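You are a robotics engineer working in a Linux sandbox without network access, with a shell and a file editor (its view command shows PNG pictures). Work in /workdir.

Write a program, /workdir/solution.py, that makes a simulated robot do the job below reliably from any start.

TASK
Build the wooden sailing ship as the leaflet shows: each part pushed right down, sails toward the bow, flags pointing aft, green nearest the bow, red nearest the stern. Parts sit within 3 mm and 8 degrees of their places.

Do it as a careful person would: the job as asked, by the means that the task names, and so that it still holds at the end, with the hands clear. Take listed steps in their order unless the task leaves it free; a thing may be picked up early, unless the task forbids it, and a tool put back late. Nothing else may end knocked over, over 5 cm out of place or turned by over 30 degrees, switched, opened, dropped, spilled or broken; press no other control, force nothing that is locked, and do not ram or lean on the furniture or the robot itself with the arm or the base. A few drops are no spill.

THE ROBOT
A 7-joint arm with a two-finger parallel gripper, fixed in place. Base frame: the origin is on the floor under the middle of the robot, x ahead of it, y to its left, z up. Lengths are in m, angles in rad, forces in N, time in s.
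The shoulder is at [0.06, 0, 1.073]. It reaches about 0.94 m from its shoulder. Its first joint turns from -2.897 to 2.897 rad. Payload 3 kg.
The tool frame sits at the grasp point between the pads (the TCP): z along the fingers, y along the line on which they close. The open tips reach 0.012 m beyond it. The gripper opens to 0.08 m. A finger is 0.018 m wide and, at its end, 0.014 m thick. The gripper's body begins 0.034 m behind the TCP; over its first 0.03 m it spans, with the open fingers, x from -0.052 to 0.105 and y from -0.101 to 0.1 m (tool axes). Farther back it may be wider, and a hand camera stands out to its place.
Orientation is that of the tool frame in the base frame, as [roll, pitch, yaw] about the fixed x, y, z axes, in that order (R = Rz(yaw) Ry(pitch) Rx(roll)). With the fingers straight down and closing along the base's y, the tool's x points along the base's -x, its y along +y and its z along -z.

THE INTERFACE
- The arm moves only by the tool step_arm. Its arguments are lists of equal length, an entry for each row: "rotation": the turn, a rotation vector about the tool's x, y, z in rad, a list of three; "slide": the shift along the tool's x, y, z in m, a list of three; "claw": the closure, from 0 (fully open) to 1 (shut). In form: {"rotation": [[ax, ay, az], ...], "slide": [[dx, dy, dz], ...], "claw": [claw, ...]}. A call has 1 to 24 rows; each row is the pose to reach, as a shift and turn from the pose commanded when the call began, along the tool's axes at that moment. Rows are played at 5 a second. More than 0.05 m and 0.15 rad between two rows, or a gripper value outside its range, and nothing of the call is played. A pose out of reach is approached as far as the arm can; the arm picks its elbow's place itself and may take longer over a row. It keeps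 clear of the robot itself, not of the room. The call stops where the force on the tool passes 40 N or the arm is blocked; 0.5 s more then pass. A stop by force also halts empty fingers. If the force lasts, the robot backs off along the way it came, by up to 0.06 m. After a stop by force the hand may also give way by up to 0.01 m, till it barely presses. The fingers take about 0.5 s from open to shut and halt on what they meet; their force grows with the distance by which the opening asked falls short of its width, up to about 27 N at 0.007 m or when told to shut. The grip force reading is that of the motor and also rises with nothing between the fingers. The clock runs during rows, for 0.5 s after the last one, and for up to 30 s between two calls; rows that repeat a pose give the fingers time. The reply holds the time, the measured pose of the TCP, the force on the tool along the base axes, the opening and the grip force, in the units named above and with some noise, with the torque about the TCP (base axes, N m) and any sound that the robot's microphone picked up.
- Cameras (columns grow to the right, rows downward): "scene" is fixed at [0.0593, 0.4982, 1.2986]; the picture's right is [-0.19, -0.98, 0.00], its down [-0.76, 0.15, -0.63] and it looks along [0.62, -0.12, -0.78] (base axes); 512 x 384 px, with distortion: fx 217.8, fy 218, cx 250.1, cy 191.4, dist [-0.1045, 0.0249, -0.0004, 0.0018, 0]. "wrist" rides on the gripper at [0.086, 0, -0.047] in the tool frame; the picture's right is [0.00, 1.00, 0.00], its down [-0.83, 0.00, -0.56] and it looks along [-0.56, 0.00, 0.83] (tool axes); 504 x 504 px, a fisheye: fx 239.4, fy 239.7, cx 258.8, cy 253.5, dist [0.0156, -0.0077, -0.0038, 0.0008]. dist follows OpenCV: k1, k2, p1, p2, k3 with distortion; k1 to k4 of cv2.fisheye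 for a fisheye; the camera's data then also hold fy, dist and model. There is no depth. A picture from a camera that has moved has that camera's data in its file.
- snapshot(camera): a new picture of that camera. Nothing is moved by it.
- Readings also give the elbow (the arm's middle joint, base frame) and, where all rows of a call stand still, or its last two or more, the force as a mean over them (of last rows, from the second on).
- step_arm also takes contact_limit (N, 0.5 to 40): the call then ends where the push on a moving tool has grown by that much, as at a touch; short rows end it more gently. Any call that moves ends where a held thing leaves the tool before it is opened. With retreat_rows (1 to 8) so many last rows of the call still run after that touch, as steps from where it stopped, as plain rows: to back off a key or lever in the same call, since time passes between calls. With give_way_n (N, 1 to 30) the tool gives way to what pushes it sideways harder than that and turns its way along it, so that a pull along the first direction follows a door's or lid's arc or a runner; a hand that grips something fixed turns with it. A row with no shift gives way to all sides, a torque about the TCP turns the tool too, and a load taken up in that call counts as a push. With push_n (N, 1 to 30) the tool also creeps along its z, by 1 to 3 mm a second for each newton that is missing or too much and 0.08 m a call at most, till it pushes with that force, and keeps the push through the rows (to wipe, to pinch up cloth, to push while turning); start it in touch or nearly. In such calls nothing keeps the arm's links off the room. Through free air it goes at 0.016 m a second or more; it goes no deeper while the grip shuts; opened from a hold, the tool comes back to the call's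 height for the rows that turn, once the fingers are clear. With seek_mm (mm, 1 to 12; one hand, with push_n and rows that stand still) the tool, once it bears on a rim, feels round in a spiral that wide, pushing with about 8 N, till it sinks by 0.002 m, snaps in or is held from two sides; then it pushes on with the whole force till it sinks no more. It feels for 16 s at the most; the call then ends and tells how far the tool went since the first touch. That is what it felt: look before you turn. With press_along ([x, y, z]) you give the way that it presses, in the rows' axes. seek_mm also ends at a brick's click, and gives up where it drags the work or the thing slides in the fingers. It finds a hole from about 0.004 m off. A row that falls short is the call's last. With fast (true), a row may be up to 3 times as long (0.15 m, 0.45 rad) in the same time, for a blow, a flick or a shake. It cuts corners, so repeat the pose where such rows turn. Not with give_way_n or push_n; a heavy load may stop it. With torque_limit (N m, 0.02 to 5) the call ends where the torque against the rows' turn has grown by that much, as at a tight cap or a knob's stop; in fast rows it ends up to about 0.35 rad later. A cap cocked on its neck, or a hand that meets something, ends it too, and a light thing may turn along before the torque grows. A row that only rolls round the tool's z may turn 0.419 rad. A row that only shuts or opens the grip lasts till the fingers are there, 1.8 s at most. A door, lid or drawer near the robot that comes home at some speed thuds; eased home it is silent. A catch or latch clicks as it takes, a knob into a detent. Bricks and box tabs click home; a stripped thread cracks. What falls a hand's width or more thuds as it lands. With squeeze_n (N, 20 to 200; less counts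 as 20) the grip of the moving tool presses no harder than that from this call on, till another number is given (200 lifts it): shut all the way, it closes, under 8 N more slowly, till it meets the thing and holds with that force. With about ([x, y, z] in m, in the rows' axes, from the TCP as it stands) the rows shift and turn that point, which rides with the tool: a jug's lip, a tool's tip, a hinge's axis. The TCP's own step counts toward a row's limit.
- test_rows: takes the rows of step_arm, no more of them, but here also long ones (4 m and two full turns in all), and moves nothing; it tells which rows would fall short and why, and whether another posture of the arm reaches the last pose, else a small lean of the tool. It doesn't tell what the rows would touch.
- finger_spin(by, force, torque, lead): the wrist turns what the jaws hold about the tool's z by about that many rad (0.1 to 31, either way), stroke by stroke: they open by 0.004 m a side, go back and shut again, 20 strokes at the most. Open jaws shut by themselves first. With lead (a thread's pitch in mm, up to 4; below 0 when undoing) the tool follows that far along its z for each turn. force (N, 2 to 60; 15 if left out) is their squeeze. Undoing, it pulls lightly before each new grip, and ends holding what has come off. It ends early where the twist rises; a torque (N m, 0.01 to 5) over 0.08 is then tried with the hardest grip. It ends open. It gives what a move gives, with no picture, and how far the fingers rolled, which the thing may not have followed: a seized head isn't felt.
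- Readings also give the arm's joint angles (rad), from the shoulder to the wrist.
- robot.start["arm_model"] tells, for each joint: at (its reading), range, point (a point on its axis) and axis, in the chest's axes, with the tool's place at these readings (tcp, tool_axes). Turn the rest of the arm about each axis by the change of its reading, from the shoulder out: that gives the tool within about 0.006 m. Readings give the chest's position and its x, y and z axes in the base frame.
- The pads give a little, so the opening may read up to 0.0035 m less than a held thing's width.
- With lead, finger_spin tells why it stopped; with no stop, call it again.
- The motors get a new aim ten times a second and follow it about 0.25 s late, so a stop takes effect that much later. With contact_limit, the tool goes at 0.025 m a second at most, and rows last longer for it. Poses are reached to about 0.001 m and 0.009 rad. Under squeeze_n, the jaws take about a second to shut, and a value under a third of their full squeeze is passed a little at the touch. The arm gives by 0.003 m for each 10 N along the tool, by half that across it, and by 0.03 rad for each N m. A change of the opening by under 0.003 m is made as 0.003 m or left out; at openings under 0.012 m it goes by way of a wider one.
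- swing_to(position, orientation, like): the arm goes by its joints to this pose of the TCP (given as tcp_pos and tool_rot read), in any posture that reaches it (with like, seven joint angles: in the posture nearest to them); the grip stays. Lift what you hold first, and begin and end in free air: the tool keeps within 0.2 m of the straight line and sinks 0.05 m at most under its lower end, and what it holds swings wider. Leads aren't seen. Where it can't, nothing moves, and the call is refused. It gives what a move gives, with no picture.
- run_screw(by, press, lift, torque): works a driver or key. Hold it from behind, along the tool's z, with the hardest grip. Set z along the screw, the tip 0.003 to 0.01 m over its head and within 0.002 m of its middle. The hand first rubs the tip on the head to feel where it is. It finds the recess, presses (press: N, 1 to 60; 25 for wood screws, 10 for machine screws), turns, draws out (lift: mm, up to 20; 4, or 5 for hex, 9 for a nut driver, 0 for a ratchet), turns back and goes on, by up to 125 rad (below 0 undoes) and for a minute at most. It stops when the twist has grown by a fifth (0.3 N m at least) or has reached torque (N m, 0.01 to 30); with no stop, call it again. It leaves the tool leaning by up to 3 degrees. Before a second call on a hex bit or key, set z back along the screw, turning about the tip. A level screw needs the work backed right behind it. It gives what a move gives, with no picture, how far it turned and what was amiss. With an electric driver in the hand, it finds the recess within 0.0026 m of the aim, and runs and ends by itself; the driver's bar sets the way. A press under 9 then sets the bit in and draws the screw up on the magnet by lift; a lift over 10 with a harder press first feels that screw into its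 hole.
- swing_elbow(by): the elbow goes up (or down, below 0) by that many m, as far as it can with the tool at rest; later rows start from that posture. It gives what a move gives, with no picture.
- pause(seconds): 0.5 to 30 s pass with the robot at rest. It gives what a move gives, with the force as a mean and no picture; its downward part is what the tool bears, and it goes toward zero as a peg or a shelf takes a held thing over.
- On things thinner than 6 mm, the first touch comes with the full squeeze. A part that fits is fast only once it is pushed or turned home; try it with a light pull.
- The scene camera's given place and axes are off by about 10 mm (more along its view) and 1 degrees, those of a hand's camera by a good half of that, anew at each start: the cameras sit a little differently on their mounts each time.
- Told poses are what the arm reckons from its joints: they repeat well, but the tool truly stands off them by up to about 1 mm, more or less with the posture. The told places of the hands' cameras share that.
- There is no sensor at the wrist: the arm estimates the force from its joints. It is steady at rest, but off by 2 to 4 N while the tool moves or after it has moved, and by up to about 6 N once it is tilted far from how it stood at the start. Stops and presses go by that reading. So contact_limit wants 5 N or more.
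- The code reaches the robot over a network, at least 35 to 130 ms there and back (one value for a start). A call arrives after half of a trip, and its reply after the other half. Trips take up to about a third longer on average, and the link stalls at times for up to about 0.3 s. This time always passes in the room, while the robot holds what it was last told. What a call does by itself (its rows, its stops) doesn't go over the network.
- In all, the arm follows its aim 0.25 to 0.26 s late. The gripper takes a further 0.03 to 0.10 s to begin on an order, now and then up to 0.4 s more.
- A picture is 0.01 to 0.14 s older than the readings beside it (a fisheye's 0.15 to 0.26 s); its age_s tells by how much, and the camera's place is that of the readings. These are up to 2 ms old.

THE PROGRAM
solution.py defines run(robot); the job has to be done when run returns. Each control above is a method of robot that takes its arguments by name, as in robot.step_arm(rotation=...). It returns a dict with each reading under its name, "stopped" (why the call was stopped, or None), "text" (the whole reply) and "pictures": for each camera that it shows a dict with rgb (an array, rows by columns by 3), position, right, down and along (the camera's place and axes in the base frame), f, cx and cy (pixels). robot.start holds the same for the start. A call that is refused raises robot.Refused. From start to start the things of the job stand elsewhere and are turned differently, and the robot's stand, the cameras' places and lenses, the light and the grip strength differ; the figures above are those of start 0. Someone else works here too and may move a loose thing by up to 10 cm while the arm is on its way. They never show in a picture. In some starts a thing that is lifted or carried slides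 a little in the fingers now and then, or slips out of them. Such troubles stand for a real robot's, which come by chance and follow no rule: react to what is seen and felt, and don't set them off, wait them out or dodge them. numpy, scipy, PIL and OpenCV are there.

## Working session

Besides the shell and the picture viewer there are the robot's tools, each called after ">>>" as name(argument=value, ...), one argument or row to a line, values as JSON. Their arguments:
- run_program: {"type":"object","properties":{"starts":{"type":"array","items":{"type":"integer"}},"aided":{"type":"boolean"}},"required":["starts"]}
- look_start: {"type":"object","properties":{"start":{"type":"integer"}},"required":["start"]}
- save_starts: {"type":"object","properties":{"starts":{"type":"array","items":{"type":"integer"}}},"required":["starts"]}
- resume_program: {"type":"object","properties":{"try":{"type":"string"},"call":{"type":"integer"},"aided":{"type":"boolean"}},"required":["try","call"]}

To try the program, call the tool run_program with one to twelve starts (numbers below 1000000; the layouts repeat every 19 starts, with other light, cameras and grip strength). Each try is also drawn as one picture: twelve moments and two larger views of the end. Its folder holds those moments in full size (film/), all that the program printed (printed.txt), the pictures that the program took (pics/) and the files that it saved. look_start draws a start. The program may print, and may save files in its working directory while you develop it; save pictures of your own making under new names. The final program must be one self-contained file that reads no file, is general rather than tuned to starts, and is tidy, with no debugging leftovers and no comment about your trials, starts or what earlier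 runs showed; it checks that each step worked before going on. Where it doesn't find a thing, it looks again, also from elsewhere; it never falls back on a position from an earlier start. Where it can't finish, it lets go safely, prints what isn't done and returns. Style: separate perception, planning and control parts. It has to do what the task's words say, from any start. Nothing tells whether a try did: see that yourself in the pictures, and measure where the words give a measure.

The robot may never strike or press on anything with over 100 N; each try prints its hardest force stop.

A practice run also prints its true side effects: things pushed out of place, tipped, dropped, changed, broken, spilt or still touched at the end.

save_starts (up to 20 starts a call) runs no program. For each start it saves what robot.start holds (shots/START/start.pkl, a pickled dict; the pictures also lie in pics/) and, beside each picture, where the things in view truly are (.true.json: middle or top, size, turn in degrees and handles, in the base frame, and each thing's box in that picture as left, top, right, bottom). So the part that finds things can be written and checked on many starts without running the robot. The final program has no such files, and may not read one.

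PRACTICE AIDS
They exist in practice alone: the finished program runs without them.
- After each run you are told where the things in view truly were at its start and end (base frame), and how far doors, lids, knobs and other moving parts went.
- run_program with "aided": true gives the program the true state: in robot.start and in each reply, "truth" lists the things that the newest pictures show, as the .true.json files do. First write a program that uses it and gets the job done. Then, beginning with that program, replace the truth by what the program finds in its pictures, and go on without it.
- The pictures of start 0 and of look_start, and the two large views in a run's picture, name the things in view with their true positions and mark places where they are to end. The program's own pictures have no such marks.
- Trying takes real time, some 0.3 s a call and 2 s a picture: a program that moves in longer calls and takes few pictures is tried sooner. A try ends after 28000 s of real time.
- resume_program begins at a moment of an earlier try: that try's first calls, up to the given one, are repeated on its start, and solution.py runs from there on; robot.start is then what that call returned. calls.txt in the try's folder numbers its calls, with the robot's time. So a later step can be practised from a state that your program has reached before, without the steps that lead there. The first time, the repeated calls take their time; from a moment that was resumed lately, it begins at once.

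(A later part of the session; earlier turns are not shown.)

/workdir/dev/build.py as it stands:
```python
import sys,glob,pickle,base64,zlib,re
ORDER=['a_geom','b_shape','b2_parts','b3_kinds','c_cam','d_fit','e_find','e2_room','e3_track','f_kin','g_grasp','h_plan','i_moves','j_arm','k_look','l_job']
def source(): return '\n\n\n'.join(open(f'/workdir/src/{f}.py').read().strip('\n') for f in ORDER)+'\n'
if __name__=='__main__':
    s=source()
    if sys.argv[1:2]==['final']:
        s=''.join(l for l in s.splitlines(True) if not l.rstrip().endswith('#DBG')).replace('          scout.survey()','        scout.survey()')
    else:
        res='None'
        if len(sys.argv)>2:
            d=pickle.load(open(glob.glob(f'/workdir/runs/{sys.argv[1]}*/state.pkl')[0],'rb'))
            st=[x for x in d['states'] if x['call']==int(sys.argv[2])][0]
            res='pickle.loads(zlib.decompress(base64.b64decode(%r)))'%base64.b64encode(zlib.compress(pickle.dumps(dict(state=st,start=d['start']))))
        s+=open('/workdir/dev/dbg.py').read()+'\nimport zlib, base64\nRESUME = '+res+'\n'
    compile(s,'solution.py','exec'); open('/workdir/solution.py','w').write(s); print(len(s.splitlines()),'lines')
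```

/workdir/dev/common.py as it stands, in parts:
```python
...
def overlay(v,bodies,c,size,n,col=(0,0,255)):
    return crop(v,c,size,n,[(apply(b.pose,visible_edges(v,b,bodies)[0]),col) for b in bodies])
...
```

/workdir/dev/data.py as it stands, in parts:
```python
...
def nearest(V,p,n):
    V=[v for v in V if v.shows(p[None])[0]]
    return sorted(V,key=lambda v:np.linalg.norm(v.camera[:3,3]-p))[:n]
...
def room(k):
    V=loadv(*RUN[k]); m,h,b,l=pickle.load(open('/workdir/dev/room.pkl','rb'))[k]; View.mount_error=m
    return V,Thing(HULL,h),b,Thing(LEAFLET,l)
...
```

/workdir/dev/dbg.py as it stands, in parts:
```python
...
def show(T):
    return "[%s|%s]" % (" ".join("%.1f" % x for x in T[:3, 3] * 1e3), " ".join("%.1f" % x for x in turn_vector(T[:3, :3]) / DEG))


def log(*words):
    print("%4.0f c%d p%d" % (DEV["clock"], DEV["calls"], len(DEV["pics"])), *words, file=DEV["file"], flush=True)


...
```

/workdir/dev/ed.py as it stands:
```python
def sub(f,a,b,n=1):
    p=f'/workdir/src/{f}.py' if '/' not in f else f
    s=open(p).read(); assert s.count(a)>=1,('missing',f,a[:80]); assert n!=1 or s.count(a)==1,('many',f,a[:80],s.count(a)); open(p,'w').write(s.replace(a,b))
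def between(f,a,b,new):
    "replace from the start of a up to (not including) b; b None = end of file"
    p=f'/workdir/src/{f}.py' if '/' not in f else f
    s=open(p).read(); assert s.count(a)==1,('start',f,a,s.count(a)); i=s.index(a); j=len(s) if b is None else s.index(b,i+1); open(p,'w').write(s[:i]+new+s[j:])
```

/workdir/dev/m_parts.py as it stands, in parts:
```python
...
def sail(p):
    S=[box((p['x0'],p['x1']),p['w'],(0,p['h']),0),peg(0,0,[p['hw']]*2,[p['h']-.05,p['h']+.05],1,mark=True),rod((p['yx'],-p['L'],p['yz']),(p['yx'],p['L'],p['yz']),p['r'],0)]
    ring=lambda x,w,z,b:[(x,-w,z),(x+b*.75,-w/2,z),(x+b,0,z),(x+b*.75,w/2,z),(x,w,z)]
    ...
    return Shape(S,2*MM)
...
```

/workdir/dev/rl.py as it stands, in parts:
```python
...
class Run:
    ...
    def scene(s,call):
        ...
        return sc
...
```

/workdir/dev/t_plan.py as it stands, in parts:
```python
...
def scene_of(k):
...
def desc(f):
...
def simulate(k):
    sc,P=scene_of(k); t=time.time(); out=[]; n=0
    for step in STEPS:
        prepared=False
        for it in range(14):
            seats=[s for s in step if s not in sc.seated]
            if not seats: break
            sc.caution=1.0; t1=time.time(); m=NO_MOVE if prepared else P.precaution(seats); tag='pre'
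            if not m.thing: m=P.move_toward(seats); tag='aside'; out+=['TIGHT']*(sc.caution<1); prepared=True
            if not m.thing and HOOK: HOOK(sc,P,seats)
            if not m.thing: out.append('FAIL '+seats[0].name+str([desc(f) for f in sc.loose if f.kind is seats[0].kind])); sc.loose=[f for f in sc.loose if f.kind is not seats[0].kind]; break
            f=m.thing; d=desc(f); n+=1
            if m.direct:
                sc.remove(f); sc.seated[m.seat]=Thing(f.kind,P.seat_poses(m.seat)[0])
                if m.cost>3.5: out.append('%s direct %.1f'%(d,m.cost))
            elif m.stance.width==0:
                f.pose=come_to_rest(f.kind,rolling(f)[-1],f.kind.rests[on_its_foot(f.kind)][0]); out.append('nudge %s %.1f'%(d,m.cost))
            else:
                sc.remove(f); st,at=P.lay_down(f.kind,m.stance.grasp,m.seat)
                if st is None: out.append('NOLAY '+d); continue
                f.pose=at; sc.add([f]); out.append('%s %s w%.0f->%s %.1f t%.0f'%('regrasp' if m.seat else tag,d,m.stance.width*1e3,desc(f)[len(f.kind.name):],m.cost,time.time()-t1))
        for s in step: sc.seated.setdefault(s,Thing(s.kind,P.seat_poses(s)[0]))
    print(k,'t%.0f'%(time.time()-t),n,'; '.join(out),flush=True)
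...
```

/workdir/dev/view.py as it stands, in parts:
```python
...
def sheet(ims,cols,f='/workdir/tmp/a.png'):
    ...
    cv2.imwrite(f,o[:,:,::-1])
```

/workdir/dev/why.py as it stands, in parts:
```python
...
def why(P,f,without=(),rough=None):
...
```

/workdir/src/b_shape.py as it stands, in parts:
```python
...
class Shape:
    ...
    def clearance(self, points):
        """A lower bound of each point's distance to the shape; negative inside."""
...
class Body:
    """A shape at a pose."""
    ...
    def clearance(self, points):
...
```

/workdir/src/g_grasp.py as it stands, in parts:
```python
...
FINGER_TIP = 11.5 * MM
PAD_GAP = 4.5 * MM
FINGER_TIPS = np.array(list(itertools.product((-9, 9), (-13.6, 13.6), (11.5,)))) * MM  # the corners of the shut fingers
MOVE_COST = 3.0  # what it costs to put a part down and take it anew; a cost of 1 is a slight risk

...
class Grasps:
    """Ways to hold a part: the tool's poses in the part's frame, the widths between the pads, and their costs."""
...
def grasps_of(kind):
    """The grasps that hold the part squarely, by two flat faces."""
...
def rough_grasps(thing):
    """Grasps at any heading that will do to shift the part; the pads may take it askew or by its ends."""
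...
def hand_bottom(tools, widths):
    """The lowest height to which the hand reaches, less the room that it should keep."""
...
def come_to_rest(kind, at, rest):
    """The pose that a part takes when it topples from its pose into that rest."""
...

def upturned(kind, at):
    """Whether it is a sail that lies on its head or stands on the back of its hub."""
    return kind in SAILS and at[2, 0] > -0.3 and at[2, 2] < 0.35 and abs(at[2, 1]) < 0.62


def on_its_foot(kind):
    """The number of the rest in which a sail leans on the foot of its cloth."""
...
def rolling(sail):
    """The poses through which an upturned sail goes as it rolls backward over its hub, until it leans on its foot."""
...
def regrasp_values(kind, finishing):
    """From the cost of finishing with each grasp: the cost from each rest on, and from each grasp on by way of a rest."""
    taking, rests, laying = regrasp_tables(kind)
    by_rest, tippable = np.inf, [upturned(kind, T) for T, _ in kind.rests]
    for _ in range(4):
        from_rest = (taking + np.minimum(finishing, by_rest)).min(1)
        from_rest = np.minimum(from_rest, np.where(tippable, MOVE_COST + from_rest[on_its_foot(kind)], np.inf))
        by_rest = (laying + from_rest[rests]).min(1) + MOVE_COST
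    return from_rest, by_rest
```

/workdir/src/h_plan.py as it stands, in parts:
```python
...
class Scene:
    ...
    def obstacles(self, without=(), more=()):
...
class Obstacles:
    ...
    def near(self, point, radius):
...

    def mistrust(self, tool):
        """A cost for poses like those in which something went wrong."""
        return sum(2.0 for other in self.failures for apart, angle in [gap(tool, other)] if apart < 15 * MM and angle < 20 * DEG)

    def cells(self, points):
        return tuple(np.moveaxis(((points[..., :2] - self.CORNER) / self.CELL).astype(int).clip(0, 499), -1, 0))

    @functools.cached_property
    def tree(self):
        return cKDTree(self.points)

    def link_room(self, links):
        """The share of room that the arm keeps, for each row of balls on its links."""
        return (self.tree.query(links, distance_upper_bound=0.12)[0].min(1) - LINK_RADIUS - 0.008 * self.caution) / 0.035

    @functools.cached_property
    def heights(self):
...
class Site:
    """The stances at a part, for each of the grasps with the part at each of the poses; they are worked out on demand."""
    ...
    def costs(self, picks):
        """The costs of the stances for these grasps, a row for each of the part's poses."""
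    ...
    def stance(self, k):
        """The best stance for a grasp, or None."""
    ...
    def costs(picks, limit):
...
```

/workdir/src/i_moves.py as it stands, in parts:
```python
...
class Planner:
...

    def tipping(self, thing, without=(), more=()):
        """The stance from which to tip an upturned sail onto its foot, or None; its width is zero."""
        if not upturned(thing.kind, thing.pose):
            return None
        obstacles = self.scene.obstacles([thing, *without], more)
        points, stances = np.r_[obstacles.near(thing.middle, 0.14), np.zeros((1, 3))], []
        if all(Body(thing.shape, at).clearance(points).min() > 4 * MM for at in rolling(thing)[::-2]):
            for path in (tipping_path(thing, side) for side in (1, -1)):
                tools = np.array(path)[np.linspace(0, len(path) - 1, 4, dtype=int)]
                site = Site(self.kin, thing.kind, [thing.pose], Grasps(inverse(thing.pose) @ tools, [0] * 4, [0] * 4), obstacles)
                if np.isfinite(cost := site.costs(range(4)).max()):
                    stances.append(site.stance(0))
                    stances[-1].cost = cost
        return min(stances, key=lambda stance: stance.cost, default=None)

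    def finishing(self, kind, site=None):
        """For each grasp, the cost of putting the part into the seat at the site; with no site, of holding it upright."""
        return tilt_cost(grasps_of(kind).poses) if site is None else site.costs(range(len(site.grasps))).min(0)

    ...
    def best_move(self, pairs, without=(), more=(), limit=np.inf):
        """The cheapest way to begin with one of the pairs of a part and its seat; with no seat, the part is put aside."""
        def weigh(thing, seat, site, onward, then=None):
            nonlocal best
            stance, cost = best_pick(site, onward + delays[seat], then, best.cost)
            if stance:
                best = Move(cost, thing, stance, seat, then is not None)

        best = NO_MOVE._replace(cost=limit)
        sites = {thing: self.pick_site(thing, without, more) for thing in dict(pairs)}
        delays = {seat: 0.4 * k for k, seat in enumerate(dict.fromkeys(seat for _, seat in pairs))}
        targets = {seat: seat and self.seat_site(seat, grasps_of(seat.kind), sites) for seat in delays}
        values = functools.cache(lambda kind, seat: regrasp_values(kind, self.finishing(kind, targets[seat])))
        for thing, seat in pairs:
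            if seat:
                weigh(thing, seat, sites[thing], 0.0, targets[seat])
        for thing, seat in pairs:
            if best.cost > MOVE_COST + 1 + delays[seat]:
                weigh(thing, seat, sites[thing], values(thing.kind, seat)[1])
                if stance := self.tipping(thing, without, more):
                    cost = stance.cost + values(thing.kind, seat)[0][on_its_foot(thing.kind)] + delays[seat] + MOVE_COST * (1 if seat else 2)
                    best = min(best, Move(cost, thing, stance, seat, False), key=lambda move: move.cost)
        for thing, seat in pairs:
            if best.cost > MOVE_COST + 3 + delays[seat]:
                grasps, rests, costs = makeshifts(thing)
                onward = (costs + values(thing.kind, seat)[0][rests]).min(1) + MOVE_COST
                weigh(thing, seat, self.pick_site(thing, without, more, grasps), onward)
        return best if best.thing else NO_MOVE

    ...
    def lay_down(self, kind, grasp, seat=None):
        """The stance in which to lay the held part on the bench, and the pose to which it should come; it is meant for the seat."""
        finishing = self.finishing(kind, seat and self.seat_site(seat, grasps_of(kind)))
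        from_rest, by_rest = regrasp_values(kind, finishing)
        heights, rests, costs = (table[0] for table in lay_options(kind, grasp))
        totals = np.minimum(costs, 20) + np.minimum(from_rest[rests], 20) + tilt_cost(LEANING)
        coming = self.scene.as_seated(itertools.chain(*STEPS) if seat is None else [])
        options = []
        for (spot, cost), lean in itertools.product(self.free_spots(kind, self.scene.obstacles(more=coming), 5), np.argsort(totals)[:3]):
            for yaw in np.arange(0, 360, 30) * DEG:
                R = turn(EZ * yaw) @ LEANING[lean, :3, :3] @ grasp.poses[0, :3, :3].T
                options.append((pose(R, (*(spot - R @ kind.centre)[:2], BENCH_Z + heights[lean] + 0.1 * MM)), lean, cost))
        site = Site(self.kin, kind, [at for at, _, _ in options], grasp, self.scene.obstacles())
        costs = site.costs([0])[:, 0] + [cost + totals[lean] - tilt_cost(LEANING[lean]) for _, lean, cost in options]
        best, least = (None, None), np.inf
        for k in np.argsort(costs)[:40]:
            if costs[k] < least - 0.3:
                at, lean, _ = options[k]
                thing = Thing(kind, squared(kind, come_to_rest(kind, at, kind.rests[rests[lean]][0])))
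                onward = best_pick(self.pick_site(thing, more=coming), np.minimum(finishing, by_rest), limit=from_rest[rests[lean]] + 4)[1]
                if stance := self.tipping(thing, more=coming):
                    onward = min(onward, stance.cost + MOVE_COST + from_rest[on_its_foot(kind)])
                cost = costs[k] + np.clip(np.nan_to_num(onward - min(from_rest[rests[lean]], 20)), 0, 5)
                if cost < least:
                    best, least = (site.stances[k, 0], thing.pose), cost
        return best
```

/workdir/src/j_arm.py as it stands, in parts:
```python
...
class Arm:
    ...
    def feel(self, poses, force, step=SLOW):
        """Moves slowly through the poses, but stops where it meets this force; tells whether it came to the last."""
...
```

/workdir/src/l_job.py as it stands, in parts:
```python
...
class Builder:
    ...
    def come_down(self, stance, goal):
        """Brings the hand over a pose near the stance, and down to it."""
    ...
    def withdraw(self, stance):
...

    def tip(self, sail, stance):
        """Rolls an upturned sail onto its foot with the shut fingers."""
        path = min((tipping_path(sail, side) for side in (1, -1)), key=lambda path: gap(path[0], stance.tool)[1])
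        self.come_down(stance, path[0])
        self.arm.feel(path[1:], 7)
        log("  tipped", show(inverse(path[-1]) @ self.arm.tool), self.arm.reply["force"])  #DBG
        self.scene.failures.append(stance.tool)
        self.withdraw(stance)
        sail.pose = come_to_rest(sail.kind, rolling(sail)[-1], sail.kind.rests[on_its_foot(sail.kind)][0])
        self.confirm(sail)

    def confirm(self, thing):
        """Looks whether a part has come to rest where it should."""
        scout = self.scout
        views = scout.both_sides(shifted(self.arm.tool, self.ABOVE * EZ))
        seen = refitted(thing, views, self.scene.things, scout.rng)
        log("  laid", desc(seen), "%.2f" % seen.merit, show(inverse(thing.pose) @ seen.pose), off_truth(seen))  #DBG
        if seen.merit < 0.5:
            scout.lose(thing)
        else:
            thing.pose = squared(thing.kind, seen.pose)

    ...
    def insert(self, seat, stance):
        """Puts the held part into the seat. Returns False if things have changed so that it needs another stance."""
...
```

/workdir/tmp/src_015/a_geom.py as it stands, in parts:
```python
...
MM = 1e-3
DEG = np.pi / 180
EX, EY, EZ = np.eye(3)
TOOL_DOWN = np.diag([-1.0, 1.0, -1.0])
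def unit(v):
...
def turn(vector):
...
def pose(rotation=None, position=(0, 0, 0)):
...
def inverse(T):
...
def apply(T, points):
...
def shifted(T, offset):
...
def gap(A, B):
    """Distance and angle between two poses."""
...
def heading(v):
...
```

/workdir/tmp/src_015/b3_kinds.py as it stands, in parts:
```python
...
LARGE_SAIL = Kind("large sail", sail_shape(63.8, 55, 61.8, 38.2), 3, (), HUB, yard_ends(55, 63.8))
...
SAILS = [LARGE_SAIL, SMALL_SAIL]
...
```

```bash
cd /workdir && python dev/lg.py 18 62 970 1060 | grep -E "MOVE|laid|pinch|held|tipped|found"; python dev/lg.py 18 45 960 1080 | grep -E "MOVE|laid|pinch|held|tipped|found"; cat dev/view.py | head -50; cat dev/common.py | head -60; ls runs/018_start62 runs/018_start62/film | head -40
```

```text
974/308 tipped [0.6 0.3 -0.2|0 0.4 0.2] [-0.4, 0.1, 0.3]
979/310 laid ss a-42 r0@566,269 0.57 [-5.1 0.6 4.3|0 0 0] T?
979/310 MOVE ss a-42 r0@566,269 -> ss stern 9.4 w18 tilt 30
992/315 pinch 0.78 open 17.5 1 [0 0.1 -0.1|0.1 0.2 -0.1]
995/316 held 0.77 square [-1.3 0.3 0.7|0 0.1 0] T?
1009/319 laid ss a-42 r0@607,215 0.71 [7.3 -1.1 -6.0|0.1 0 0.2] T?
1009/319 MOVE ss a-42 r0@607,215 -> ss stern direct 2.0 w18 tilt 24
1021/324 pinch 0.83 open 17.3 1 [-0.8 -0.6 -1.0|0.1 0.6 0]
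1024/325 held 0.69 square [-1.5 0.1 -0.6|0.1 0.6 0] T?
1029/327 base 0.64 [-0.4 0.2 -0.4|0 0 0] held 0.72 T?
1032/328 base 0.71 [-0.4 0.2 -0.1|0.1 0 0] held 0.75 T?
1045/330 MOVE red flag@239,355 -> red flag direct 1.5 w15 tilt 0
1057/335 pinch 0.91 open 14.5 1 [0.2 0.6 -0.2|0.1 -0.5 -0.1]
1060/336 held 0.85 square [-0.4 0 -0.4|0 -0.4 0] T(-0 -0 -1) y0 t0/1
961/318 tipped [-17.4 -2.2 -27.0|0.1 0.2 -0.2] [-0.1, 1.1, -0.2]
966/320 laid ss a-42 r0@758,193 0.57 [-16.7 17.4 16.1|-29.9 -0.1 -32.8] T?
966/320 MOVE ss a-42 r0@758,193 -> ss stern 6.3 w18 tilt 6
978/325 pinch 0.84 open 17.8 1 [0 0.3 -0.5|-0.4 -0.1 0]
981/326 held 0.63 square [0.7 0.4 0.1|0 -0.3 0] T?
993/329 laid ss a-42 r0@521,249 0.62 [0.5 0.4 0.4|-0.1 -0.1 -0.1] T?
993/329 MOVE ss a-42 r0@521,249 -> ss stern direct 2.0 w18 tilt 24
1006/334 pinch 0.74 open 17.4 1 [-0.4 1.9 -0.8|0.2 0.1 -0.4]
1009/335 held 0.84 square [-0.3 0.5 -1.5|0.3 0.4 -0.2] T?
1013/337 base 0.73 [-0.1 -0.3 0.7|0.2 0 0] held 0.82 T?
1016/338 base 0.72 [-0.1 -0.5 0.3|0.2 0 0] held 0.80 T?
1029/340 MOVE green flag@488,362 -> green flag direct 1.9 w15 tilt 18
1041/345 pinch 0.79 open 14.8 1 [-0.3 0.8 -0.4|0.2 0 0.5]
1044/346 held 0.69 square [1.4 0.5 -0.9|0 0 0] 
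1049/348 base 0.81 [-2.8 0.4 0.2|0 0.3 0] held 0.86 
1052/349 base 0.78 [-2.6 0.4 0.2|0 0.2 0] held 0.85 
1065/351 MOVE yellow flag@386,459 -> yellow flag direct 4.1 w15 tilt 18
1077/356 pinch 0.80 open 14.4 1 [-0.1 1.1 -0.4|-0.2 0.4 0]
1080/357 held 0.80 square [0.9 0.3 -0.2|0 0.4 0] T(1 -0 -0) y1 t1/0
import numpy as np, cv2, json, glob
def load(f):
    d=json.load(open(f[:-4]+'.json')); d={k:(np.array(v) if isinstance(v,list) else v) for k,v in d.items()}
    d['rgb']=cv2.imread(f)[:,:,::-1].copy(); return d
def pics(run,cam='wrist'):
    g=glob.glob(f'/workdir/runs/{run:03d}_*')[0]
    return [load(f) for f in sorted(glob.glob(f'{g}/pics/*_{cam}.png'),key=lambda s:int(s.split('/')[-1].split('_')[0]))]
def proj(c,P):
    Q=(np.asarray(P,float)-c['position'])@np.array([c['right'],c['down'],c['along']]).T
    k=c['dist']
    if c['model']=='fisheye':
        r=np.hypot(Q[...,0],Q[...,1])+1e-12; t=np.arctan2(r,Q[...,2]); t2=t*t
        s=t*(1+t2*(k[0]+t2*(k[1]+t2*(k[2]+t2*k[3]))))/r
        x,y=Q[...,0]*s,Q[...,1]*s
    else:
        x0,y0=Q[...,0]/Q[...,2],Q[...,1]/Q[...,2]; r2=x0*x0+y0*y0; s=1+r2*(k[0]+r2*(k[1]+r2*k[4]))
        x=x0*s+2*k[2]*x0*y0+k[3]*(r2+2*x0*x0); y=y0*s+k[2]*(r2+2*y0*y0)+2*k[3]*x0*y0
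    return np.stack([c['f']*x+c['cx'],c['fy']*y+c['cy']],-1)
def plane(c,o,u,v,w,h,res):
    a,b=np.meshgrid((np.arange(int(w/res))+.5)*res-w/2,(np.arange(int(h/res))+.5)*res-h/2)
    uv=proj(c,np.asarray(o)+a[...,None]*np.asarray(u)+b[...,None]*np.asarray(v)).astype(np.float32)
    return cv2.remap(c['rgb'],uv[...,0],uv[...,1],cv2.INTER_CUBIC)
def facing(c,t,w,h,n,up=(0,0,1)):
    a=np.asarray(t)-c['position']; a/=np.linalg.norm(a); r=np.cross(a,up); r/=np.linalg.norm(r)
    return plane(c,t,r,np.cross(a,r),w,h,w/n)
def bright(im,g=None):
    g=g or 235/np.percentile(im,97); return np.clip(255*(im*g/255.)**0.8,0,255).astype(np.uint8)
def sheet(ims,cols,f='/workdir/tmp/a.png'):
    H=max(i.shape[0] for i in ims); W=max(i.shape[1] for i in ims); rows=-(-len(ims)//cols)
    o=np.zeros((rows*H,cols*W,3),np.uint8)
    for k,i in enumerate(ims): o[k//cols*H:k//cols*H+i.shape[0],k%cols*W:k%cols*W+i.shape[1]]=i
    cv2.imwrite(f,o[:,:,::-1])
import pickle,glob,sys,time,json
sys.path.insert(0,'/workdir/dev')
for f in ['a_geom','b_shape','b2_parts','b3_kinds','c_cam','d_fit','e_find','e2_room','e3_track','f_kin','g_grasp','h_plan','i_moves']:
    if glob.glob(f'/workdir/src/{f}.py'): exec(compile(open(f'/workdir/src/{f}.py').read(),f'/workdir/src/{f}.py','exec'))
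import view as vw
CAM=pose(Rotation.from_matrix(np.array([[0,1,0],[-0.8275,0,-0.5615],[-0.5615,0,0.8275]]).T).as_matrix(),(0.086,0,-0.047))
def loadv(run,start):
    d=pickle.load(open(f'/workdir/runs/{run:03d}_start{start}/views.pkl','rb')); out=[]
    for x in d['views']:
        v=View(x['pic'],x['tool'],x['opening']); v.tag=x['tag']; v.truth=x.get('truth'); v.joints=x['joints']; out.append(v)
    return out
def loadp(run):
    out=[]
    for p in vw.pics(run)[1:]:
        v=View(p,None,0.08); v.tool=v.told@inverse(CAM); out.append(v)
    return out
def truths(V):
    seen={}
    for v in V:
        for t in v.truth or []: seen[(t['name'],tuple(t['centre']))]=t
    return list(seen.values())
def ortho(v,T,w,h,res):
    a,b=np.meshgrid((np.arange(int(w/res))+.5)*res-w/2,h/2-(np.arange(int(h/res))+.5)*res)
    uv=v.project(apply(T,np.stack([a,b,0*a],-1))).astype(np.float32)
    return cv2.remap(v.rgb,uv,None,cv2.INTER_CUBIC)
def crop(v,c,size,n,pts=(),up=EZ):
    """pinhole crop looking at c; pts: list of (points,color)"""
    e=v.camera[:3,3]; a=unit(c-e); r=unit(np.cross(a,up if abs(a@up)<0.995 else v.camera[:3,1])); u=np.cross(r,a)
    im=vw.bright(ortho(v,pose(np.array([r,u,-a]).T,c),size,size,size/n*0.9999)).copy(); D=np.linalg.norm(c-e)
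    for P,col in pts:
        Q=P-e; k=D/(Q@a)*n/size
        for x,y in zip(Q@r*k+n/2-.5,-(Q@u)*k+n/2-.5):
            if abs(x)<1e4 and abs(y)<1e4: cv2.circle(im,(int(x*16),int(y*16)),12,col,-1,cv2.LINE_AA,4)
    return im
def overlay(v,bodies,c,size,n,col=(0,0,255)):
    return crop(v,c,size,n,[(apply(b.pose,visible_edges(v,b,bodies)[0]),col) for b in bodies])
def shape_fit(make,par,free,items,reaches=(4,3,2,2,1.5),mount=False,spread=None,lam=1.0):
    """items: list of [pose, views, others]; refines par[free] and poses"""
    for reach in reaches:
        sh=make(par); D=[]
        for k in free:
            p2=dict(par); p2[k]+=1e-3; s2=make(p2)
            D.append((s2.edge_points-sh.edge_points)/1e-3 if s2.edge_points.shape==sh.edge_points.shape else 0*sh.edge_points)
        D=np.array(D).reshape(len(free),-1,3) if free else np.zeros((0,len(sh.edge_points),3)); tree=cKDTree(sh.edge_points); n=len(free)+6*len(items)+6
        sp=spread if spread is not None else [.01]*3+[.2]*3
        A=np.diag([lam]*len(free)+list(1/np.square(sp))*len(items)+([1e4]*3+[1e3]*3 if mount else [1e16]*6)); b=np.zeros(n); st=[0,0,0]
        bodies=[Body(sh,it[0]) for it in items]
        for i,(B,it) in enumerate(zip(bodies,items)):
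            for v in it[1]:
                m=EdgeMatch(v,B,it[2],reach)
                if not len(m.points): continue
                w,g,o,wt=m.terms(reach*0.6); idx=tree.query(m.points)[1]
                J=np.zeros((len(w),n)); J[:,:len(free)]=np.einsum('knc,nc->nk',D[:,idx],g@B.pose[:3,:3])
                J[:,len(free)+6*i:len(free)+6*i+6]=twist_jacobian(w,g,B.middle); cam=v.camera
                J[:,-6:]=-twist_jacobian(apply(inverse(cam),w),g@cam[:3,:3],0)
                A+=(J.T*wt)@J; b+=(J.T*wt)@o; st[0]+=(wt*o*o).sum(); st[1]+=wt.sum(); st[2]+=m.weight.sum()
        x=np.linalg.solve(A,b)
        for k,d in zip(free,x): par[k]+=d
        for i,(B,it) in enumerate(zip(bodies,items)): it[0]=nudged(B.pose,x[len(free)+6*i:len(free)+6*i+6],B.middle)
        View.mount_error=View.mount_error@pose(turn(x[-3:]),x[-6:-3])
runs/018_start62:
calls.txt
film
film.png
log.txt
pics
printed.txt
solution.py
state.pkl

runs/018_start62/film:
00_0s.png
01_44s.png
02_120s.png
03_176s.png
04_247s.png
05_343s.png
06_527s.png
07_726s.png
08_896s.png
09_1051s.png
10_1294s.png
11_1510s.png
```

```bash
cd /workdir && grep -E "MOVE|laid|pinch|held|found" runs/015_start39/log.txt | awk '{c=substr($2,2)+0; if (c>480) print}' | cut -c1-150 | head -40; cd dev; cat > t.py <<'E'
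from common import *
for k in SAILS:
    print(k.name,k.centre*1e3,[(round(np.degrees(np.arctan2(-T[2,0],T[2,2]))),round(np.degrees(np.arcsin(T[2,1]))),round(m/DEG,1)) for T,m in k.rests])
    g=grasps_of(k); psi=np.degrees(np.arctan2(g.poses[:,0,2],g.poses[:,2,2]))%360
    for p in np.unique(psi.round()):
        i=np.flatnonzero(psi.round()==p); j=i[g.costs[i].argmin()]; print(int(p),len(i)//2,(g.poses[j,:3,3]*1e3).round(1)[::2],round(g.costs[j],2),end=' | ')
    print()
E
OMP_NUM_THREADS=1 python t.py
```

```text
 812 c485 p163 MOVE short mast@99,819 -> short mast at the stern direct 1.0 w8 tilt 18
 830 c498 p168   pinch 0.95 open 7.3 1 [-0.2 0.1 -0.3|-0.1 -0.1 -0.5]
 834 c501 p169   held 0.91 square [-0.1 -0.4 0.9|-0.1 -0.0 0.0] T(-1 1 0) y-0 t0/0
 840 c505 p171   base 0.90 [-0.1 0.1 0.6|-0.0 0.0 0.0] held 0.80 T(-0 0 1) y0 t0/0
 844 c509 p172   base 0.86 [-0.0 0.3 1.0|-0.1 0.0 0.1] held 0.84 T(-0 1 1) y-0 t0/0
 858 c522 p174 MOVE long mast@62,854 -> long mast in the middle direct 1.1 w8 tilt 27
 872 c534 p179   pinch 0.91 open 7.3 1 [0.0 -0.4 -0.9|0.3 0.2 0.2]
 875 c537 p180   held 0.85 square [-0.8 -0.2 0.7|-0.2 0.4 -0.1] T(-0 1 -0) y1 t0/1
 880 c541 p182   base 0.90 [0.1 -0.0 -0.2|0.0 -0.0 0.0] held 0.86 T(0 1 0) y0 t0/0
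 884 c545 p183   base 0.89 [0.3 -0.1 -0.0|0.0 -0.0 0.0] held 0.70 T(0 1 -0) y0 t0/0
 893 c553 p184   base 0.89 [0.4 -0.1 -0.1|0.0 -0.0 0.0] held 0.69 T(-1 1 -0) y0 t1/0
 914 c567 p187   base 0.86 [-0.0 0.0 -0.3|0.0 0.0 0.0] held 0.72 T(-1 1 4) y0 t0/0
 918 c571 p188   base 0.85 [0.2 0.2 0.1|0.0 0.0 -0.0] held 0.56 T(-1 -0 4) y0 t0/0
 933 c584 p190 MOVE large sail@-12,646 -> large sail at the bow direct 0.8 w18 tilt 0
 952 c597 p195   pinch 0.92 open 17.5 1 [0.0 0.1 -0.1|-0.1 0.0 -0.1]
 955 c600 p196   held 0.88 square [-0.7 -0.2 0.5|0.3 0.2 -0.1] T(1 -1 -2) y0 t0/0
 962 c605 p198   base 0.80 [-0.1 0.3 -1.1|-0.1 -0.1 -0.0] held 0.93 T(1 -0 -2) y0 t1/0
 966 c609 p199   base 0.71 [-1.2 -0.1 -0.0|-0.0 0.0 -0.0] held 0.94 T(1 -0 -2) y0 t1/0
 974 c617 p200   base 0.71 [-1.6 0.2 0.0|-0.0 0.0 -0.0] held 0.95 T(1 -0 -2) y0 t1/1
 989 c630 p202 MOVE large sail@30,611 -> large sail in the middle direct 0.8 w18 tilt 0
1003 c642 p207   pinch 0.91 open 17.5 1 [0.0 0.6 -0.3|0.0 0.0 -0.0]
1006 c645 p208   held 0.89 square [-0.3 -0.4 0.2|-0.1 0.2 0.0] T?
1012 c650 p210   base 0.79 [-0.3 1.6 -1.0|-0.0 -0.0 -0.0] held 0.91 T?
1016 c654 p211   base 0.72 [-0.3 1.0 -0.4|-0.1 -0.0 0.0] held 0.93 T?
1032 c667 p213 MOVE large sail a-165 r8@-8,709 -> large sail at the stern  13.2 w18 tilt 25
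1044 c674 p215 MOVE large sail a-165 r9@-8,709 -> large sail at the stern  13.2 w18 tilt 25
1049 c676 p215 MOVE large sail a-165 r9@-8,709 -> large sail at the stern  13.2 w18 tilt 25
1059 c684 p217 MOVE large sail a-165 r9@-7,709 -> large sail at the stern  13.2 w18 tilt 25
1064 c686 p217 MOVE large sail a-165 r9@-7,709 -> large sail at the stern  13.2 w18 tilt 25
1074 c694 p219 MOVE large sail a-166 r8@-7,709 -> large sail at the stern  13.1 w18 tilt 25
1078 c696 p219 MOVE large sail a-166 r8@-7,709 -> large sail at the stern  13.1 w18 tilt 25
1089 c704 p221 MOVE large sail a-164 r9@-9,706 -> large sail at the stern  12.5 w18 tilt 26
1093 c706 p221 MOVE large sail a-164 r9@-9,706 -> large sail at the stern  12.5 w18 tilt 26
1103 c714 p223 MOVE large sail a-165 r9@-8,706 -> large sail at the stern  12.3 w18 tilt 25
1119 c728 p228   pinch 0.89 open 17.5 1 [0.0 -0.1 -0.3|0.0 0.3 0.1]
1123 c731 p229   held 0.88 square [0.6 -0.2 0.3|0.1 0.7 -0.1] T(0 -1 2) y1 t163/164
1151 c747 p233   laid large sail a90 r0@128,472 0.60 [0.0 0.2 -2.6|0.5 0.0 -0.0] T(4 -2 8) y-74 t119/90
1151 c747 p233 MOVE large sail a90 r0@128,472 -> large sail at the stern direct 4.0 w18 tilt 36
1158 c751 p235 MOVE large sail a90 r0@128,472 -> large sail at the stern direct 4.1 w18 tilt 45
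1177 c764 p240   pinch 0.94 open 17.5 1 [0.6 -0.3 -0.4|0.2 -0.3 0.0]
large sail [ 6.11524385 -0.00861008  3.25045414] [(-80, 25, np.float64(0.8)), (-90, -24, np.float64(3.3)), (-80, -25, np.float64(0.8)), (-90, 24, np.float64(3.3)), (180, -2, np.float64(14.6)), (45, -84, np.float64(1.5)), (-180, 2, np.float64(14.6)), (165, 1, np.float64(0.6)), (45, 84, np.float64(1.5)), (-50, 0, np.float64(32.0)), (90, 0, np.float64(24.1)), (-90, 0, np.float64(8.0)), (152, 0, np.float64(16.2))]
9 6 [-8.  -3.6] 1.13 | 18 9 [-9.1 -1.7] 0.63 | 27 9 [-9.7  0.2] 0.38 | 36 14 [-8.5  7.3] 0.28 | 45 11 [-7.5  0.2] 0.31 | 54 13 [-8.5  3.1] 0.26 | 63 14 [-7.8  4.3] 0.23 | 72 15 [-8.1  4.8] 0.22 | 81 16 [-7.   5.6] 0.19 | 90 16 [-7.  6.] 0.16 | 99 16 [-7.   6.4] 0.2 | 108 15 [-8.1  7.2] 0.23 | 117 13 [-9.   8.3] 0.26 | 126 12 [-9.6  9.7] 0.32 | 135 16 [-7.3  3.2] 0.27 | 144 15 [-7.7  3.6] 0.26 | 153 15 [-6.3  5.1] 0.19 | 162 13 [-6.8  6.6] 0.2 | 171 12 [-4.7  7.2] 0.18 | 180 13 [-6.5  7.2] 0.18 | 189 12 [-6.3  7.5] 0.2 | 198 11 [-5.6  9. ] 0.2 | 207 10 [-4.6 10.2] 0.27 | 216 9 [-5.5 11.4] 0.27 | 225 11 [-7.9 11.1] 0.36 | 234 9 [-8.2 13.2] 0.51 | 243 9 [-8.1 13.1] 0.8 | 252 8 [-7.6 15.5] 1.2 | 
small sail [4.58679733 0.1052984  4.5627424 ] [(-76, 34, np.float64(2.3)), (-90, -33, np.float64(10.0)), (-76, -34, np.float64(2.4)), (-90, 33, np.float64(9.9)), (-42, 0, np.float64(35.7)), (90, 0, np.float64(13.8)), (-90, 0, np.float64(12.0)), (180, 0, np.float64(24.0)), (152, 0, np.float64(3.7)), (105, 0, np.float64(0.5))]
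0 8 [-6.5 -1.5] 0.49 | 9 9 [-7.5  0.1] 0.34 | 18 13 [-7.2  4.2] 0.23 | 27 15 [-6.3  6.9] 0.27 | 36 15 [-7.7  8.4] 0.28 | 45 11 [-7.5  0.2] 0.31 | 54 13 [-8.5  3.1] 0.26 | 63 14 [-7.8  4.3] 0.23 | 72 15 [-8.1  4.8] 0.22 | 81 16 [-7.   5.6] 0.19 | 90 16 [-7.  6.] 0.16 | 99 16 [-7.   6.4] 0.2 | 108 15 [-8.1  7.2] 0.23 | 117 13 [-9.   8.3] 0.26 | 126 12 [-9.6  9.7] 0.32 | 135 16 [-7.3  3.2] 0.27 | 144 15 [-7.7  3.6] 0.26 | 153 15 [-6.3  5.1] 0.19 | 162 13 [-6.8  6.6] 0.2 | 171 12 [-4.7  7.2] 0.18 | 180 13 [-6.5  7.2] 0.18 | 189 12 [-6.3  7.5] 0.2 | 198 11 [-5.6  9. ] 0.2 | 207 10 [-4.6 10.2] 0.27 | 216 9 [-5.5 11.4] 0.27 | 225 11 [-7.9 11.1] 0.36 | 234 9 [-8.2 13.2] 0.51 | 243 9 [-8.1 13.1] 0.8 | 252 8 [-7.6 15.5] 1.2 | 342 1 [-6.7 -6.6] 2.32 | 351 6 [-5.1 -3. ] 0.8 | 
```

```bash
cd /workdir && python dev/lg.py 15 39 731 800 | cut -c1-170; python dev/lg.py 18 50 | sed -n '1,200p' | grep -vE "press|search" | head -40
```

```text
== 015_start39 ['856/275 checkpoint cpu 338 mem 517'] ^~~~~~~~ ValueError: operands could not be broadcast together with shapes (768,) (708,)   
731/229 held 0.88 square [0.6 -0.2 0.3|0.1 0.7 -0.1] T(0 -1 2) y1 t163/164
735/230 SLID 0.24 0.74 [-0.5 0 3.0|-0.2 2.6 0.1] T(-1 2 -1) y-0 t119/118
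747/233 laid ls a90 r0@128,472 0.60 [0 0.2 -2.6|0.5 0 0] T(4 -2 8) y-74 t119/90
747/233 MOVE ls a90 r0@128,472 -> ls stern direct 4.0 w18 tilt 36
751/235 seen 0.41 [0.2 0.3 0.2|0 0.2 0.1] T(4 -2 8) y22 t119/90
751/235 MOVE ls a90 r0@128,472 -> ls stern direct 4.1 w18 tilt 45
756/237 seen 0.50 [-0.2 -0.1 -0.3|0 -0.1 -0.1] T(4 -2 8) y4 t119/90
759/238 again 0.49 [-0.1 0 0.1|0 0 0]
762/239 again 0.46 [0.2 -0.1 0|-0.1 0 0.1]
764/240 pinch 0.94 open 17.5 1 [0.6 -0.3 -0.4|0.2 -0.3 0]
767/241 held 0.96 square [0.5 -0.2 -0.2|0.4 -0.4 -0.2] T(4 -2 8) y-138 t119/90
772/243 hull 0.87 True [-3.0 0 0|0 0 -0.2]
772/243 base 0.78 [-0.1 -0.6 -0.7|0.2 0.2 0] held 0.93 T(-7 5 4) y0 t29/0
774/243 lag [-2.5 -0.6 -6.6|-0.7 -0.4 0.2]
775/243 SHORT [-2.6 -0.5 -5.8|-0.7 -0.4 0.2] [ 1.965 0.935 -0.754 1.292 -0.117 1.442 2.053] [-1.3, 1.1, 12.3] 011, 0.2892, 1.2122]
777/244 base 0.83 [0 -0.6 -0.9|0.3 0.1 0] held 0.20 T(4 -2 16) y1 t17/1
778/244 lag [2.2 -1.3 4.2|0.6 0.6 -0.1]
779/244 SHORT [2.3 -1.3 4.2|0.6 0.6 -0.1] [ 1.951 0.955 -0.737 1.297 -0.103 1.422 2.059] [-0.4, -0.5, -0.4] .422, 2.059]
782/244 press 6 short 6.2 [-0.8 0.6] [1.1 0.2] [-0.4 -0.2] [-0.2 0.4] [-0.1, 1.1, 1.4]
783/244 press 14 short 4.9 [-0.7 1.1] [-0.4, -1.6, 1.4]
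787/245 base 0.65 [-0.1 -0.6 -0.8|0.2 0.1 0] held 0.21 T(4 -3 16) y0 t17/0
791/245 press 6 short -5.6 [0. 0.2] [-0.2 -0.8] [-0.4 0.2] [ 0.7 -0.2] [-0.4, 0.4, 1.0]
792/245 press 14 short -9.1 [-0.9 -0.5] [1.1, -0.1, 0.7]
800/247 SEATED ls stern
800/247 sits ls@257,638 0.05 2 [0.1 0.6 0.1|-0.2 -1.2 0.1] T?
800/247 search [0.25748388 0.63842592 0.86834113]
ValueError: operands could not be broadcast together with shapes (768,) (708,) 
== 018_start50 ['2794/930 checkpoint cpu 1094 mem 240/403'] bow, small sail in the middle, small sail at the stern, green flag, yellow flag, red flag 
64/31 MOVE cabin@312,494 -> cabin direct 0.1 w58 tilt 0
184/65 MOVE lifeboat@241,652 -> lifeboat direct 1.2 w23 tilt 18
   204/73 SLID 0.11 0.85 [-1.0 0 2.2|0 -0.9 0] T(-0 -1 0) y180 t0/1
331/110 MOVE short mast@353,764 -> short mast bow direct 1.0 w8 tilt 9
   350/117 SLID 0.54 0.85 [-0.3 -0.1 1.0|0 0.6 0] T?
403/132 MOVE short mast@311,791 -> short mast stern direct 0.5 w8 tilt 9
495/157 MOVE ls a-49 r0@313,538 -> ls middle direct 2.4 w18 tilt 23
   514/164 SLID 0.11 0.75 [1.0 0 2.1|0 -2.7 0] T?
570/181 MOVE ls a175 r0@311,527 -> ls stern 5.7 w0 tilt 0
   578/183 tipped [-0.6 -0.5 -0.4|0.1 -0.2 0.1] [0.1, -0.3, 0.3]
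   584/185 laid ls a-9 r-2@293,497 0.10 [-21.2 1.6 -5.1|-3.2 40.7 -0.3] T?
   597/191 found ['ls a-179 r-1@299,509'] lacking []
597/191 MOVE ls a-179 r-1@299,509 -> ls stern 9.8 w18 tilt 10
   613/197 SLID 0.43 0.80 [-0.2 0 -0.9|0 -1.2 0] T(1 1 1) y0 t179/178
625/200 MOVE ls a179 r2@311,527 -> ls stern 6.0 w0 tilt 0
   634/202 tipped [0.2 -0.6 0.1|0.2 0.3 0.1] [-0.9, -1.0, -1.5]
   640/204 laid ls a-49 r0@290,479 0.09 [-0.5 3.6 0.7|2.4 0 2.0] T(11 27 20) y177 t180/50
   652/210 found ['ls a-179 r-1@299,505'] lacking []
652/210 MOVE ls a-179 r-1@299,505 -> ls stern 9.9 w18 tilt 10
   668/216 SLID 0.44 0.84 [-0.2 0 -0.8|0 -0.9 0] T(2 1 1) y1 t180/178
684/221 MOVE ls a-179 r2@311,526 -> ls stern 7.2 w0 tilt 0
   693/223 tipped [0.1 -0.1 -0.9|-0.3 0 0] [-0.3, 1.0, -0.3]
   699/225 laid ls a-49 r0@289,477 0.10 [0.1 3.5 -0.2|0.3 0 0.3] T(12 28 20) y179 t180/50
   711/231 found ['ls a-179 r-1@300,503'] lacking []
711/231 MOVE ls a-179 r-1@300,503 -> ls stern 10 w18 tilt 10
   727/237 SLID 0.43 0.82 [-0.2 0 -0.8|0 -1.1 0] T(1 1 1) y1 t180/178
774/253 MOVE ls a175 r0@310,525 -> ls stern 9.5 w18 tilt 14
   778/255 seen 0.00 [-1.4 2.4 2.9|2.4 4.5 1.8] T?
   787/259 found ['ls a-179 r-1@377,519'] lacking []
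792/261 MOVE ls a179 r2@376,520 -> ls stern 9.9 w18 tilt 9
   816/270 SLID 0.38 0.69 [-0.8 0.1 0.9|-0.1 3.4 0] T(2 1 0) y-1 t157/155
   818/271 hull again ['0.50', '0.49', '0.45', '0.48'] [3.2 1.9 0|0 0 0.1]
946/312 MOVE ls a179 r-1@313,525 -> ls stern 9.7 w18 tilt 9
   959/317 STOP stopped in row 6: the held thing left the tool; the commanded pose is now the measured one [302.9 519.5 776.6|-46.0 165.4 6.0]
   959/317 TROUBLE the part slipped out of the fingers
   968/321 found ['ls a-179 r-1@312,525'] lacking []
1000/332 MOVE ls a175 r0@310,527 -> ls stern 7.4 w0 tilt 0
   1008/334 tipped [0.3 1.2 0.7|-0.1 -0.1 0.5] [0.0, 0.3, -0.6]
   1014/336 laid ls@292,498 0.09 [-14.7 -0.3 -0.2|0.5 47.8 0] T(7 11 37) y-180 t180/2
```

```bash
cd /workdir
python - <<'E'
import sys; sys.path.insert(0,'dev')
from ed import *
between('g_grasp','def upturned(kind, at):','@functools.cache\ndef regrasp_tables','''def tipped_rest(kind, at):
    """The number of the rest into which a push tips a sail that lies badly, or None.

    From the back of its hub it falls onto its foot, and from its head onto its face.
    """
    x, y, z = at[2, :3]
    on_back, on_head = x > 0.75 and z < 0.35, z < -0.2 and x < 0.35 and abs(y) < 0.4
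    if kind in SAILS and (on_back or on_head):
        return np.argmax([T[2, :3] @ ((1, 0, 1) if on_back else (-1, 0, 0)) for T, _ in kind.rests])
    return None


def tipping_push(sail):
    """The pose into which the sail is tipped, and paths of the shut fingers that do it, one for each way the tool may face."""
    rest = sail.kind.rests[tipped_rest(sail.kind, sail.pose)][0]
    way = unit(np.cross(sail.pose[:3, 1], EZ)) * np.sign(rest[2, 0])
    spot, steps = ((8, 0, 12), [(-8, -7), (18, -7)]) if rest[2, 0] > 0 else ((11, 0, 7), [(-16, 21), (12, 21), (36, 5)])
    fronts = apply(sail.pose, np.multiply(spot, MM)) + np.multiply(steps, MM) @ (way, EZ) + FINGER_TIP * EZ
    paths = [[pose(turn(EZ * (heading(way) + angle * DEG)) @ TOOL_DOWN, front - way * half * MM) for front in fronts]
             for angle, half in ((0, 9), (180, 9), (90, 13), (270, 13))]
    return come_to_rest(sail.kind, shifted(sail.pose, 0.015 * way), rest), paths


''')
sub('g_grasp','''FINGER_TIPS = np.array(list(itertools.product((-9, 9), (-13.6, 13.6), (11.5,)))) * MM  # the corners of the shut fingers
''','')
sub('g_grasp','''    by_rest, tippable = np.inf, [upturned(kind, T) for T, _ in kind.rests]
''','''    by_rest, tipped = np.inf, [tipped_rest(kind, T) for T, _ in kind.rests]
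''')
sub('g_grasp','''        from_rest = np.minimum(from_rest, np.where(tippable, MOVE_COST + from_rest[on_its_foot(kind)], np.inf))
''','''        from_rest = np.minimum(from_rest, [np.inf if k is None else MOVE_COST + from_rest[k] for k in tipped])
''')
between('i_moves','    def tipping(self, thing','    def finishing(self','''    def tipping(self, thing, without=(), more=()):
        """The stance from which to tip over a sail that lies badly, or None; its width is zero."""
        if tipped_rest(thing.kind, thing.pose) is None:
            return None
        obstacles, (fallen, paths) = self.scene.obstacles([thing, *without], more), tipping_push(thing)
        points, stances = np.r_[obstacles.near(thing.middle, 0.14), np.zeros((1, 3))], []
        if Body(thing.shape, fallen).clearance(points).min() > 6 * MM:
            for path in paths:
                tools = [between(a, b, share) for a, b in itertools.pairwise(path) for share in (0, 0.5)] + path[-1:]
                grasps = Grasps(inverse(thing.pose) @ tools, *np.zeros((2, len(tools))))
                site = Site(self.kin, thing.kind, [thing.pose], grasps, obstacles)
                if np.isfinite(cost := site.costs(range(len(tools))).max()):
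                    stances.append(site.stance(0))
                    stances[-1].cost = cost + 0.5 * abs(unit(path[1][:3, 3] - path[0][:3, 3]) @ path[0][:3, 1])
        return min(stances, key=lambda stance: stance.cost, default=None)

''')
sub('i_moves','''cost = stance.cost + values(thing.kind, seat)[0][on_its_foot(thing.kind)] + delays[seat] + MOVE_COST * (1 if seat else 2)''',
 '''cost = stance.cost + values(thing.kind, seat)[0][tipped_rest(thing.kind, thing.pose)] + delays[seat] + MOVE_COST * (1 if seat else 2)''')
sub('i_moves','from_rest[on_its_foot(kind)])','from_rest[tipped_rest(kind, thing.pose)])')
between('l_job','    def tip(self, sail, stance):','    def confirm(self','''    def tip(self, sail, stance):
        """Tips over a sail that lies badly, with the shut fingers."""
        fallen, paths = tipping_push(sail)
        path = min(paths, key=lambda path: gap(path[0], stance.tool)[1])
        self.come_down(stance, path[0])
        self.arm.feel(path[1:], 9)
        log("  tipped", show(inverse(path[-1]) @ self.arm.tool), self.arm.reply["force"])  #DBG
        self.scene.failures.append(stance.tool)
        self.withdraw(stance)
        sail.pose = fallen
        self.confirm(sail)

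''')
sub('/workdir/dev/t_plan.py',"f.pose=come_to_rest(f.kind,rolling(f)[-1],f.kind.rests[on_its_foot(f.kind)][0])","f.pose=tipping_push(f)[0]")
E
grep -n "upturned\|on_its_foot\|rolling\|FINGER_TIPS" src/*.py; python dev/build.py; cat tmp/plan_syn.txt | grep -E "^(26|45|56) " | cut -c1-900; pgrep -f t_plan; cd dev; cat > t.py <<'E'
from why import *
sc,P=scene_of(1)
for f in sc.loose:
    if f.kind is LARGE_SAIL and f.pose[2,2]<0:
        print(desc(f), f.middle, f.lowest, [ (desc(o),round(float(np.linalg.norm(o.middle-f.middle))*1e3)) for o in sc.things if o is not f and np.linalg.norm(o.middle-f.middle)<0.2])
        print(why(P,f)); print(why(P,f,sc.loose)); print(why(P,f,sc.loose,rough_grasps(f)))
        g=grasps_of(f.kind); T=f.pose@g.poses; psi=np.degrees(np.arctan2(g.poses[:,0,2],g.poses[:,2,2]))%360
        for p in (9,18,27,36,45):
            i=np.flatnonzero(psi.round()==p); print(p,(hand_bottom(T[i],g.widths[i])*1e3-740).round(1))
        V,h,b,L=room(1); V=nearest(V,f.middle,3); vw.sheet([overlay(v,[f],f.middle,0.2,400) for v in V],3)
E
OMP_NUM_THREADS=1 python t.py
```

```text
2803 lines
26 t180 25 regrasp lifeboat w39-> 5.7 t14; regrasp cannon w26-> 7.3 t12; regrasp large sail a-51 r0 w18-> a-49 r0 8.3 t17; large sail a-49 r0 direct 3.8; topmast direct 4.2; nudge small sail a-90 r-32 5.8; regrasp small sail a-27 r0 w19-> a-42 r0 9.6 t11; regrasp green flag w23-> 5.0 t6; TIGHT; FAIL red flag['red flag']
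45 t474 48 TIGHT; regrasp lifeboat w38-> 8.2 t27; aside topmast w8-> 5.3 t46; aside topmast w8-> 8.0 t14; aside topmast w8-> 8.0 t11; aside topmast w8-> 8.0 t11; aside topmast w8-> 8.0 t14; aside topmast w8-> 8.0 t12; aside topmast w8-> 8.0 t11; aside topmast w8-> 8.0 t15; aside topmast w8-> 8.0 t11; aside topmast w8-> 8.0 t13; aside topmast w8-> 8.0 t15; aside topmast w8-> 8.0 t13; aside topmast w8-> 8.0 t11; pre yellow flag w26-> 5.9 t32; regrasp large sail a-51 r0 w18-> a-49 r0 8.3 t12; regrasp large sail a-49 r0 w18-> a-49 r0 8.3 t12; regrasp large sail a-49 r0 w18-> a-49 r0 8.3 t12; regrasp large sail a-49 r0 w18-> a-49 r0 8.3 t15; regrasp large sail a-49 r0 w18-> a-49 r0 8.3 t14; regrasp large sail a-49 r0 w18-> a-49 r0 8.3 t12; regrasp large sail a-49 r0 w18-> a-49 r0 8.3 t18; regrasp large sail a-49 r0 w18-> a-49 r0 8.3 t11; regrasp large sail a-49 r0 w18-> a-49 r0 8.3 t14; regra
56 t79 26 regrasp cannon w34-> 5.2 t7; regrasp cannon w33-> 4.6 t4; regrasp large sail a-37 r0 w19-> a-49 r0 9.9 t7; large sail a-49 r0 direct 3.9; topmast direct 4.3; regrasp small sail a-42 r0 w29-> a-42 r0 7.8 t5; regrasp yellow flag w30-> 5.1 t6; regrasp red flag w4-> 8.5 t16
large sail a-165 r8 [-0.00733088  0.70979508  0.7697978 ] 0.7401760616130448 [('mast rack', 155), ('rack of the large sails', 64), ('short mast', 156), ('short mast', 165), ('long mast', 166), ('large sail', 107), ('helm', 90), ('large sail', 65)]
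large sail a-165 r8 at [-349. -111.] yaw -234 r0.71 n10 [('ik', 10)]
large sail a-165 r8 at [-349. -111.] yaw -234 r0.71 n10 [('ik', 10)]
large sail a-165 r8 at [-349. -111.] yaw -234 r0.71 n359 [('clutter:palm,rack of the large sails:finger', 132), ('clutter:link,clutter:palm,rack of the large sails:finger', 103), ('ik', 87)]
9 [ 1.6  1.6  1.2  1.2 -0.7 -0.7 -3.8 -3.8 -2.3 -2.3  0.9  0.9]
18 [-0.  -0.4 -0.  -0.4 -1.1 -1.4 -2.1 -2.5 -3.1 -3.5 -8.4 -8.8 -5.3 -5.6
  0.  -0.4  2.1  1.8]
27 [ -2.8 -19.5  -2.4 -19.1  -3.3 -20.1  -4.2 -21.   -5.2 -21.9 -11.3 -28.1
  -8.7 -25.5  -0.7 -17.5   1.  -15.8]
36 [ -4.5 -36.3  -5.3 -37.1  -4.6 -36.3  -5.4 -37.1  -4.6 -36.4  -6.9 -38.7
  -7.7 -39.5  -8.5 -40.3 -10.8 -42.6 -11.6 -43.4 -12.4 -44.2 -14.7 -46.4
  -5.4 -37.2  -2.4 -34.1]
45 [-16.3 -53.5 -16.9 -54.1 -17.6 -54.7 -18.2 -55.4 -17.1 -54.3 -17.8 -54.9
 -16.7 -53.8 -15.6 -52.8 -24.3 -61.5 -19.  -56.2 -12.2 -49.4]
```

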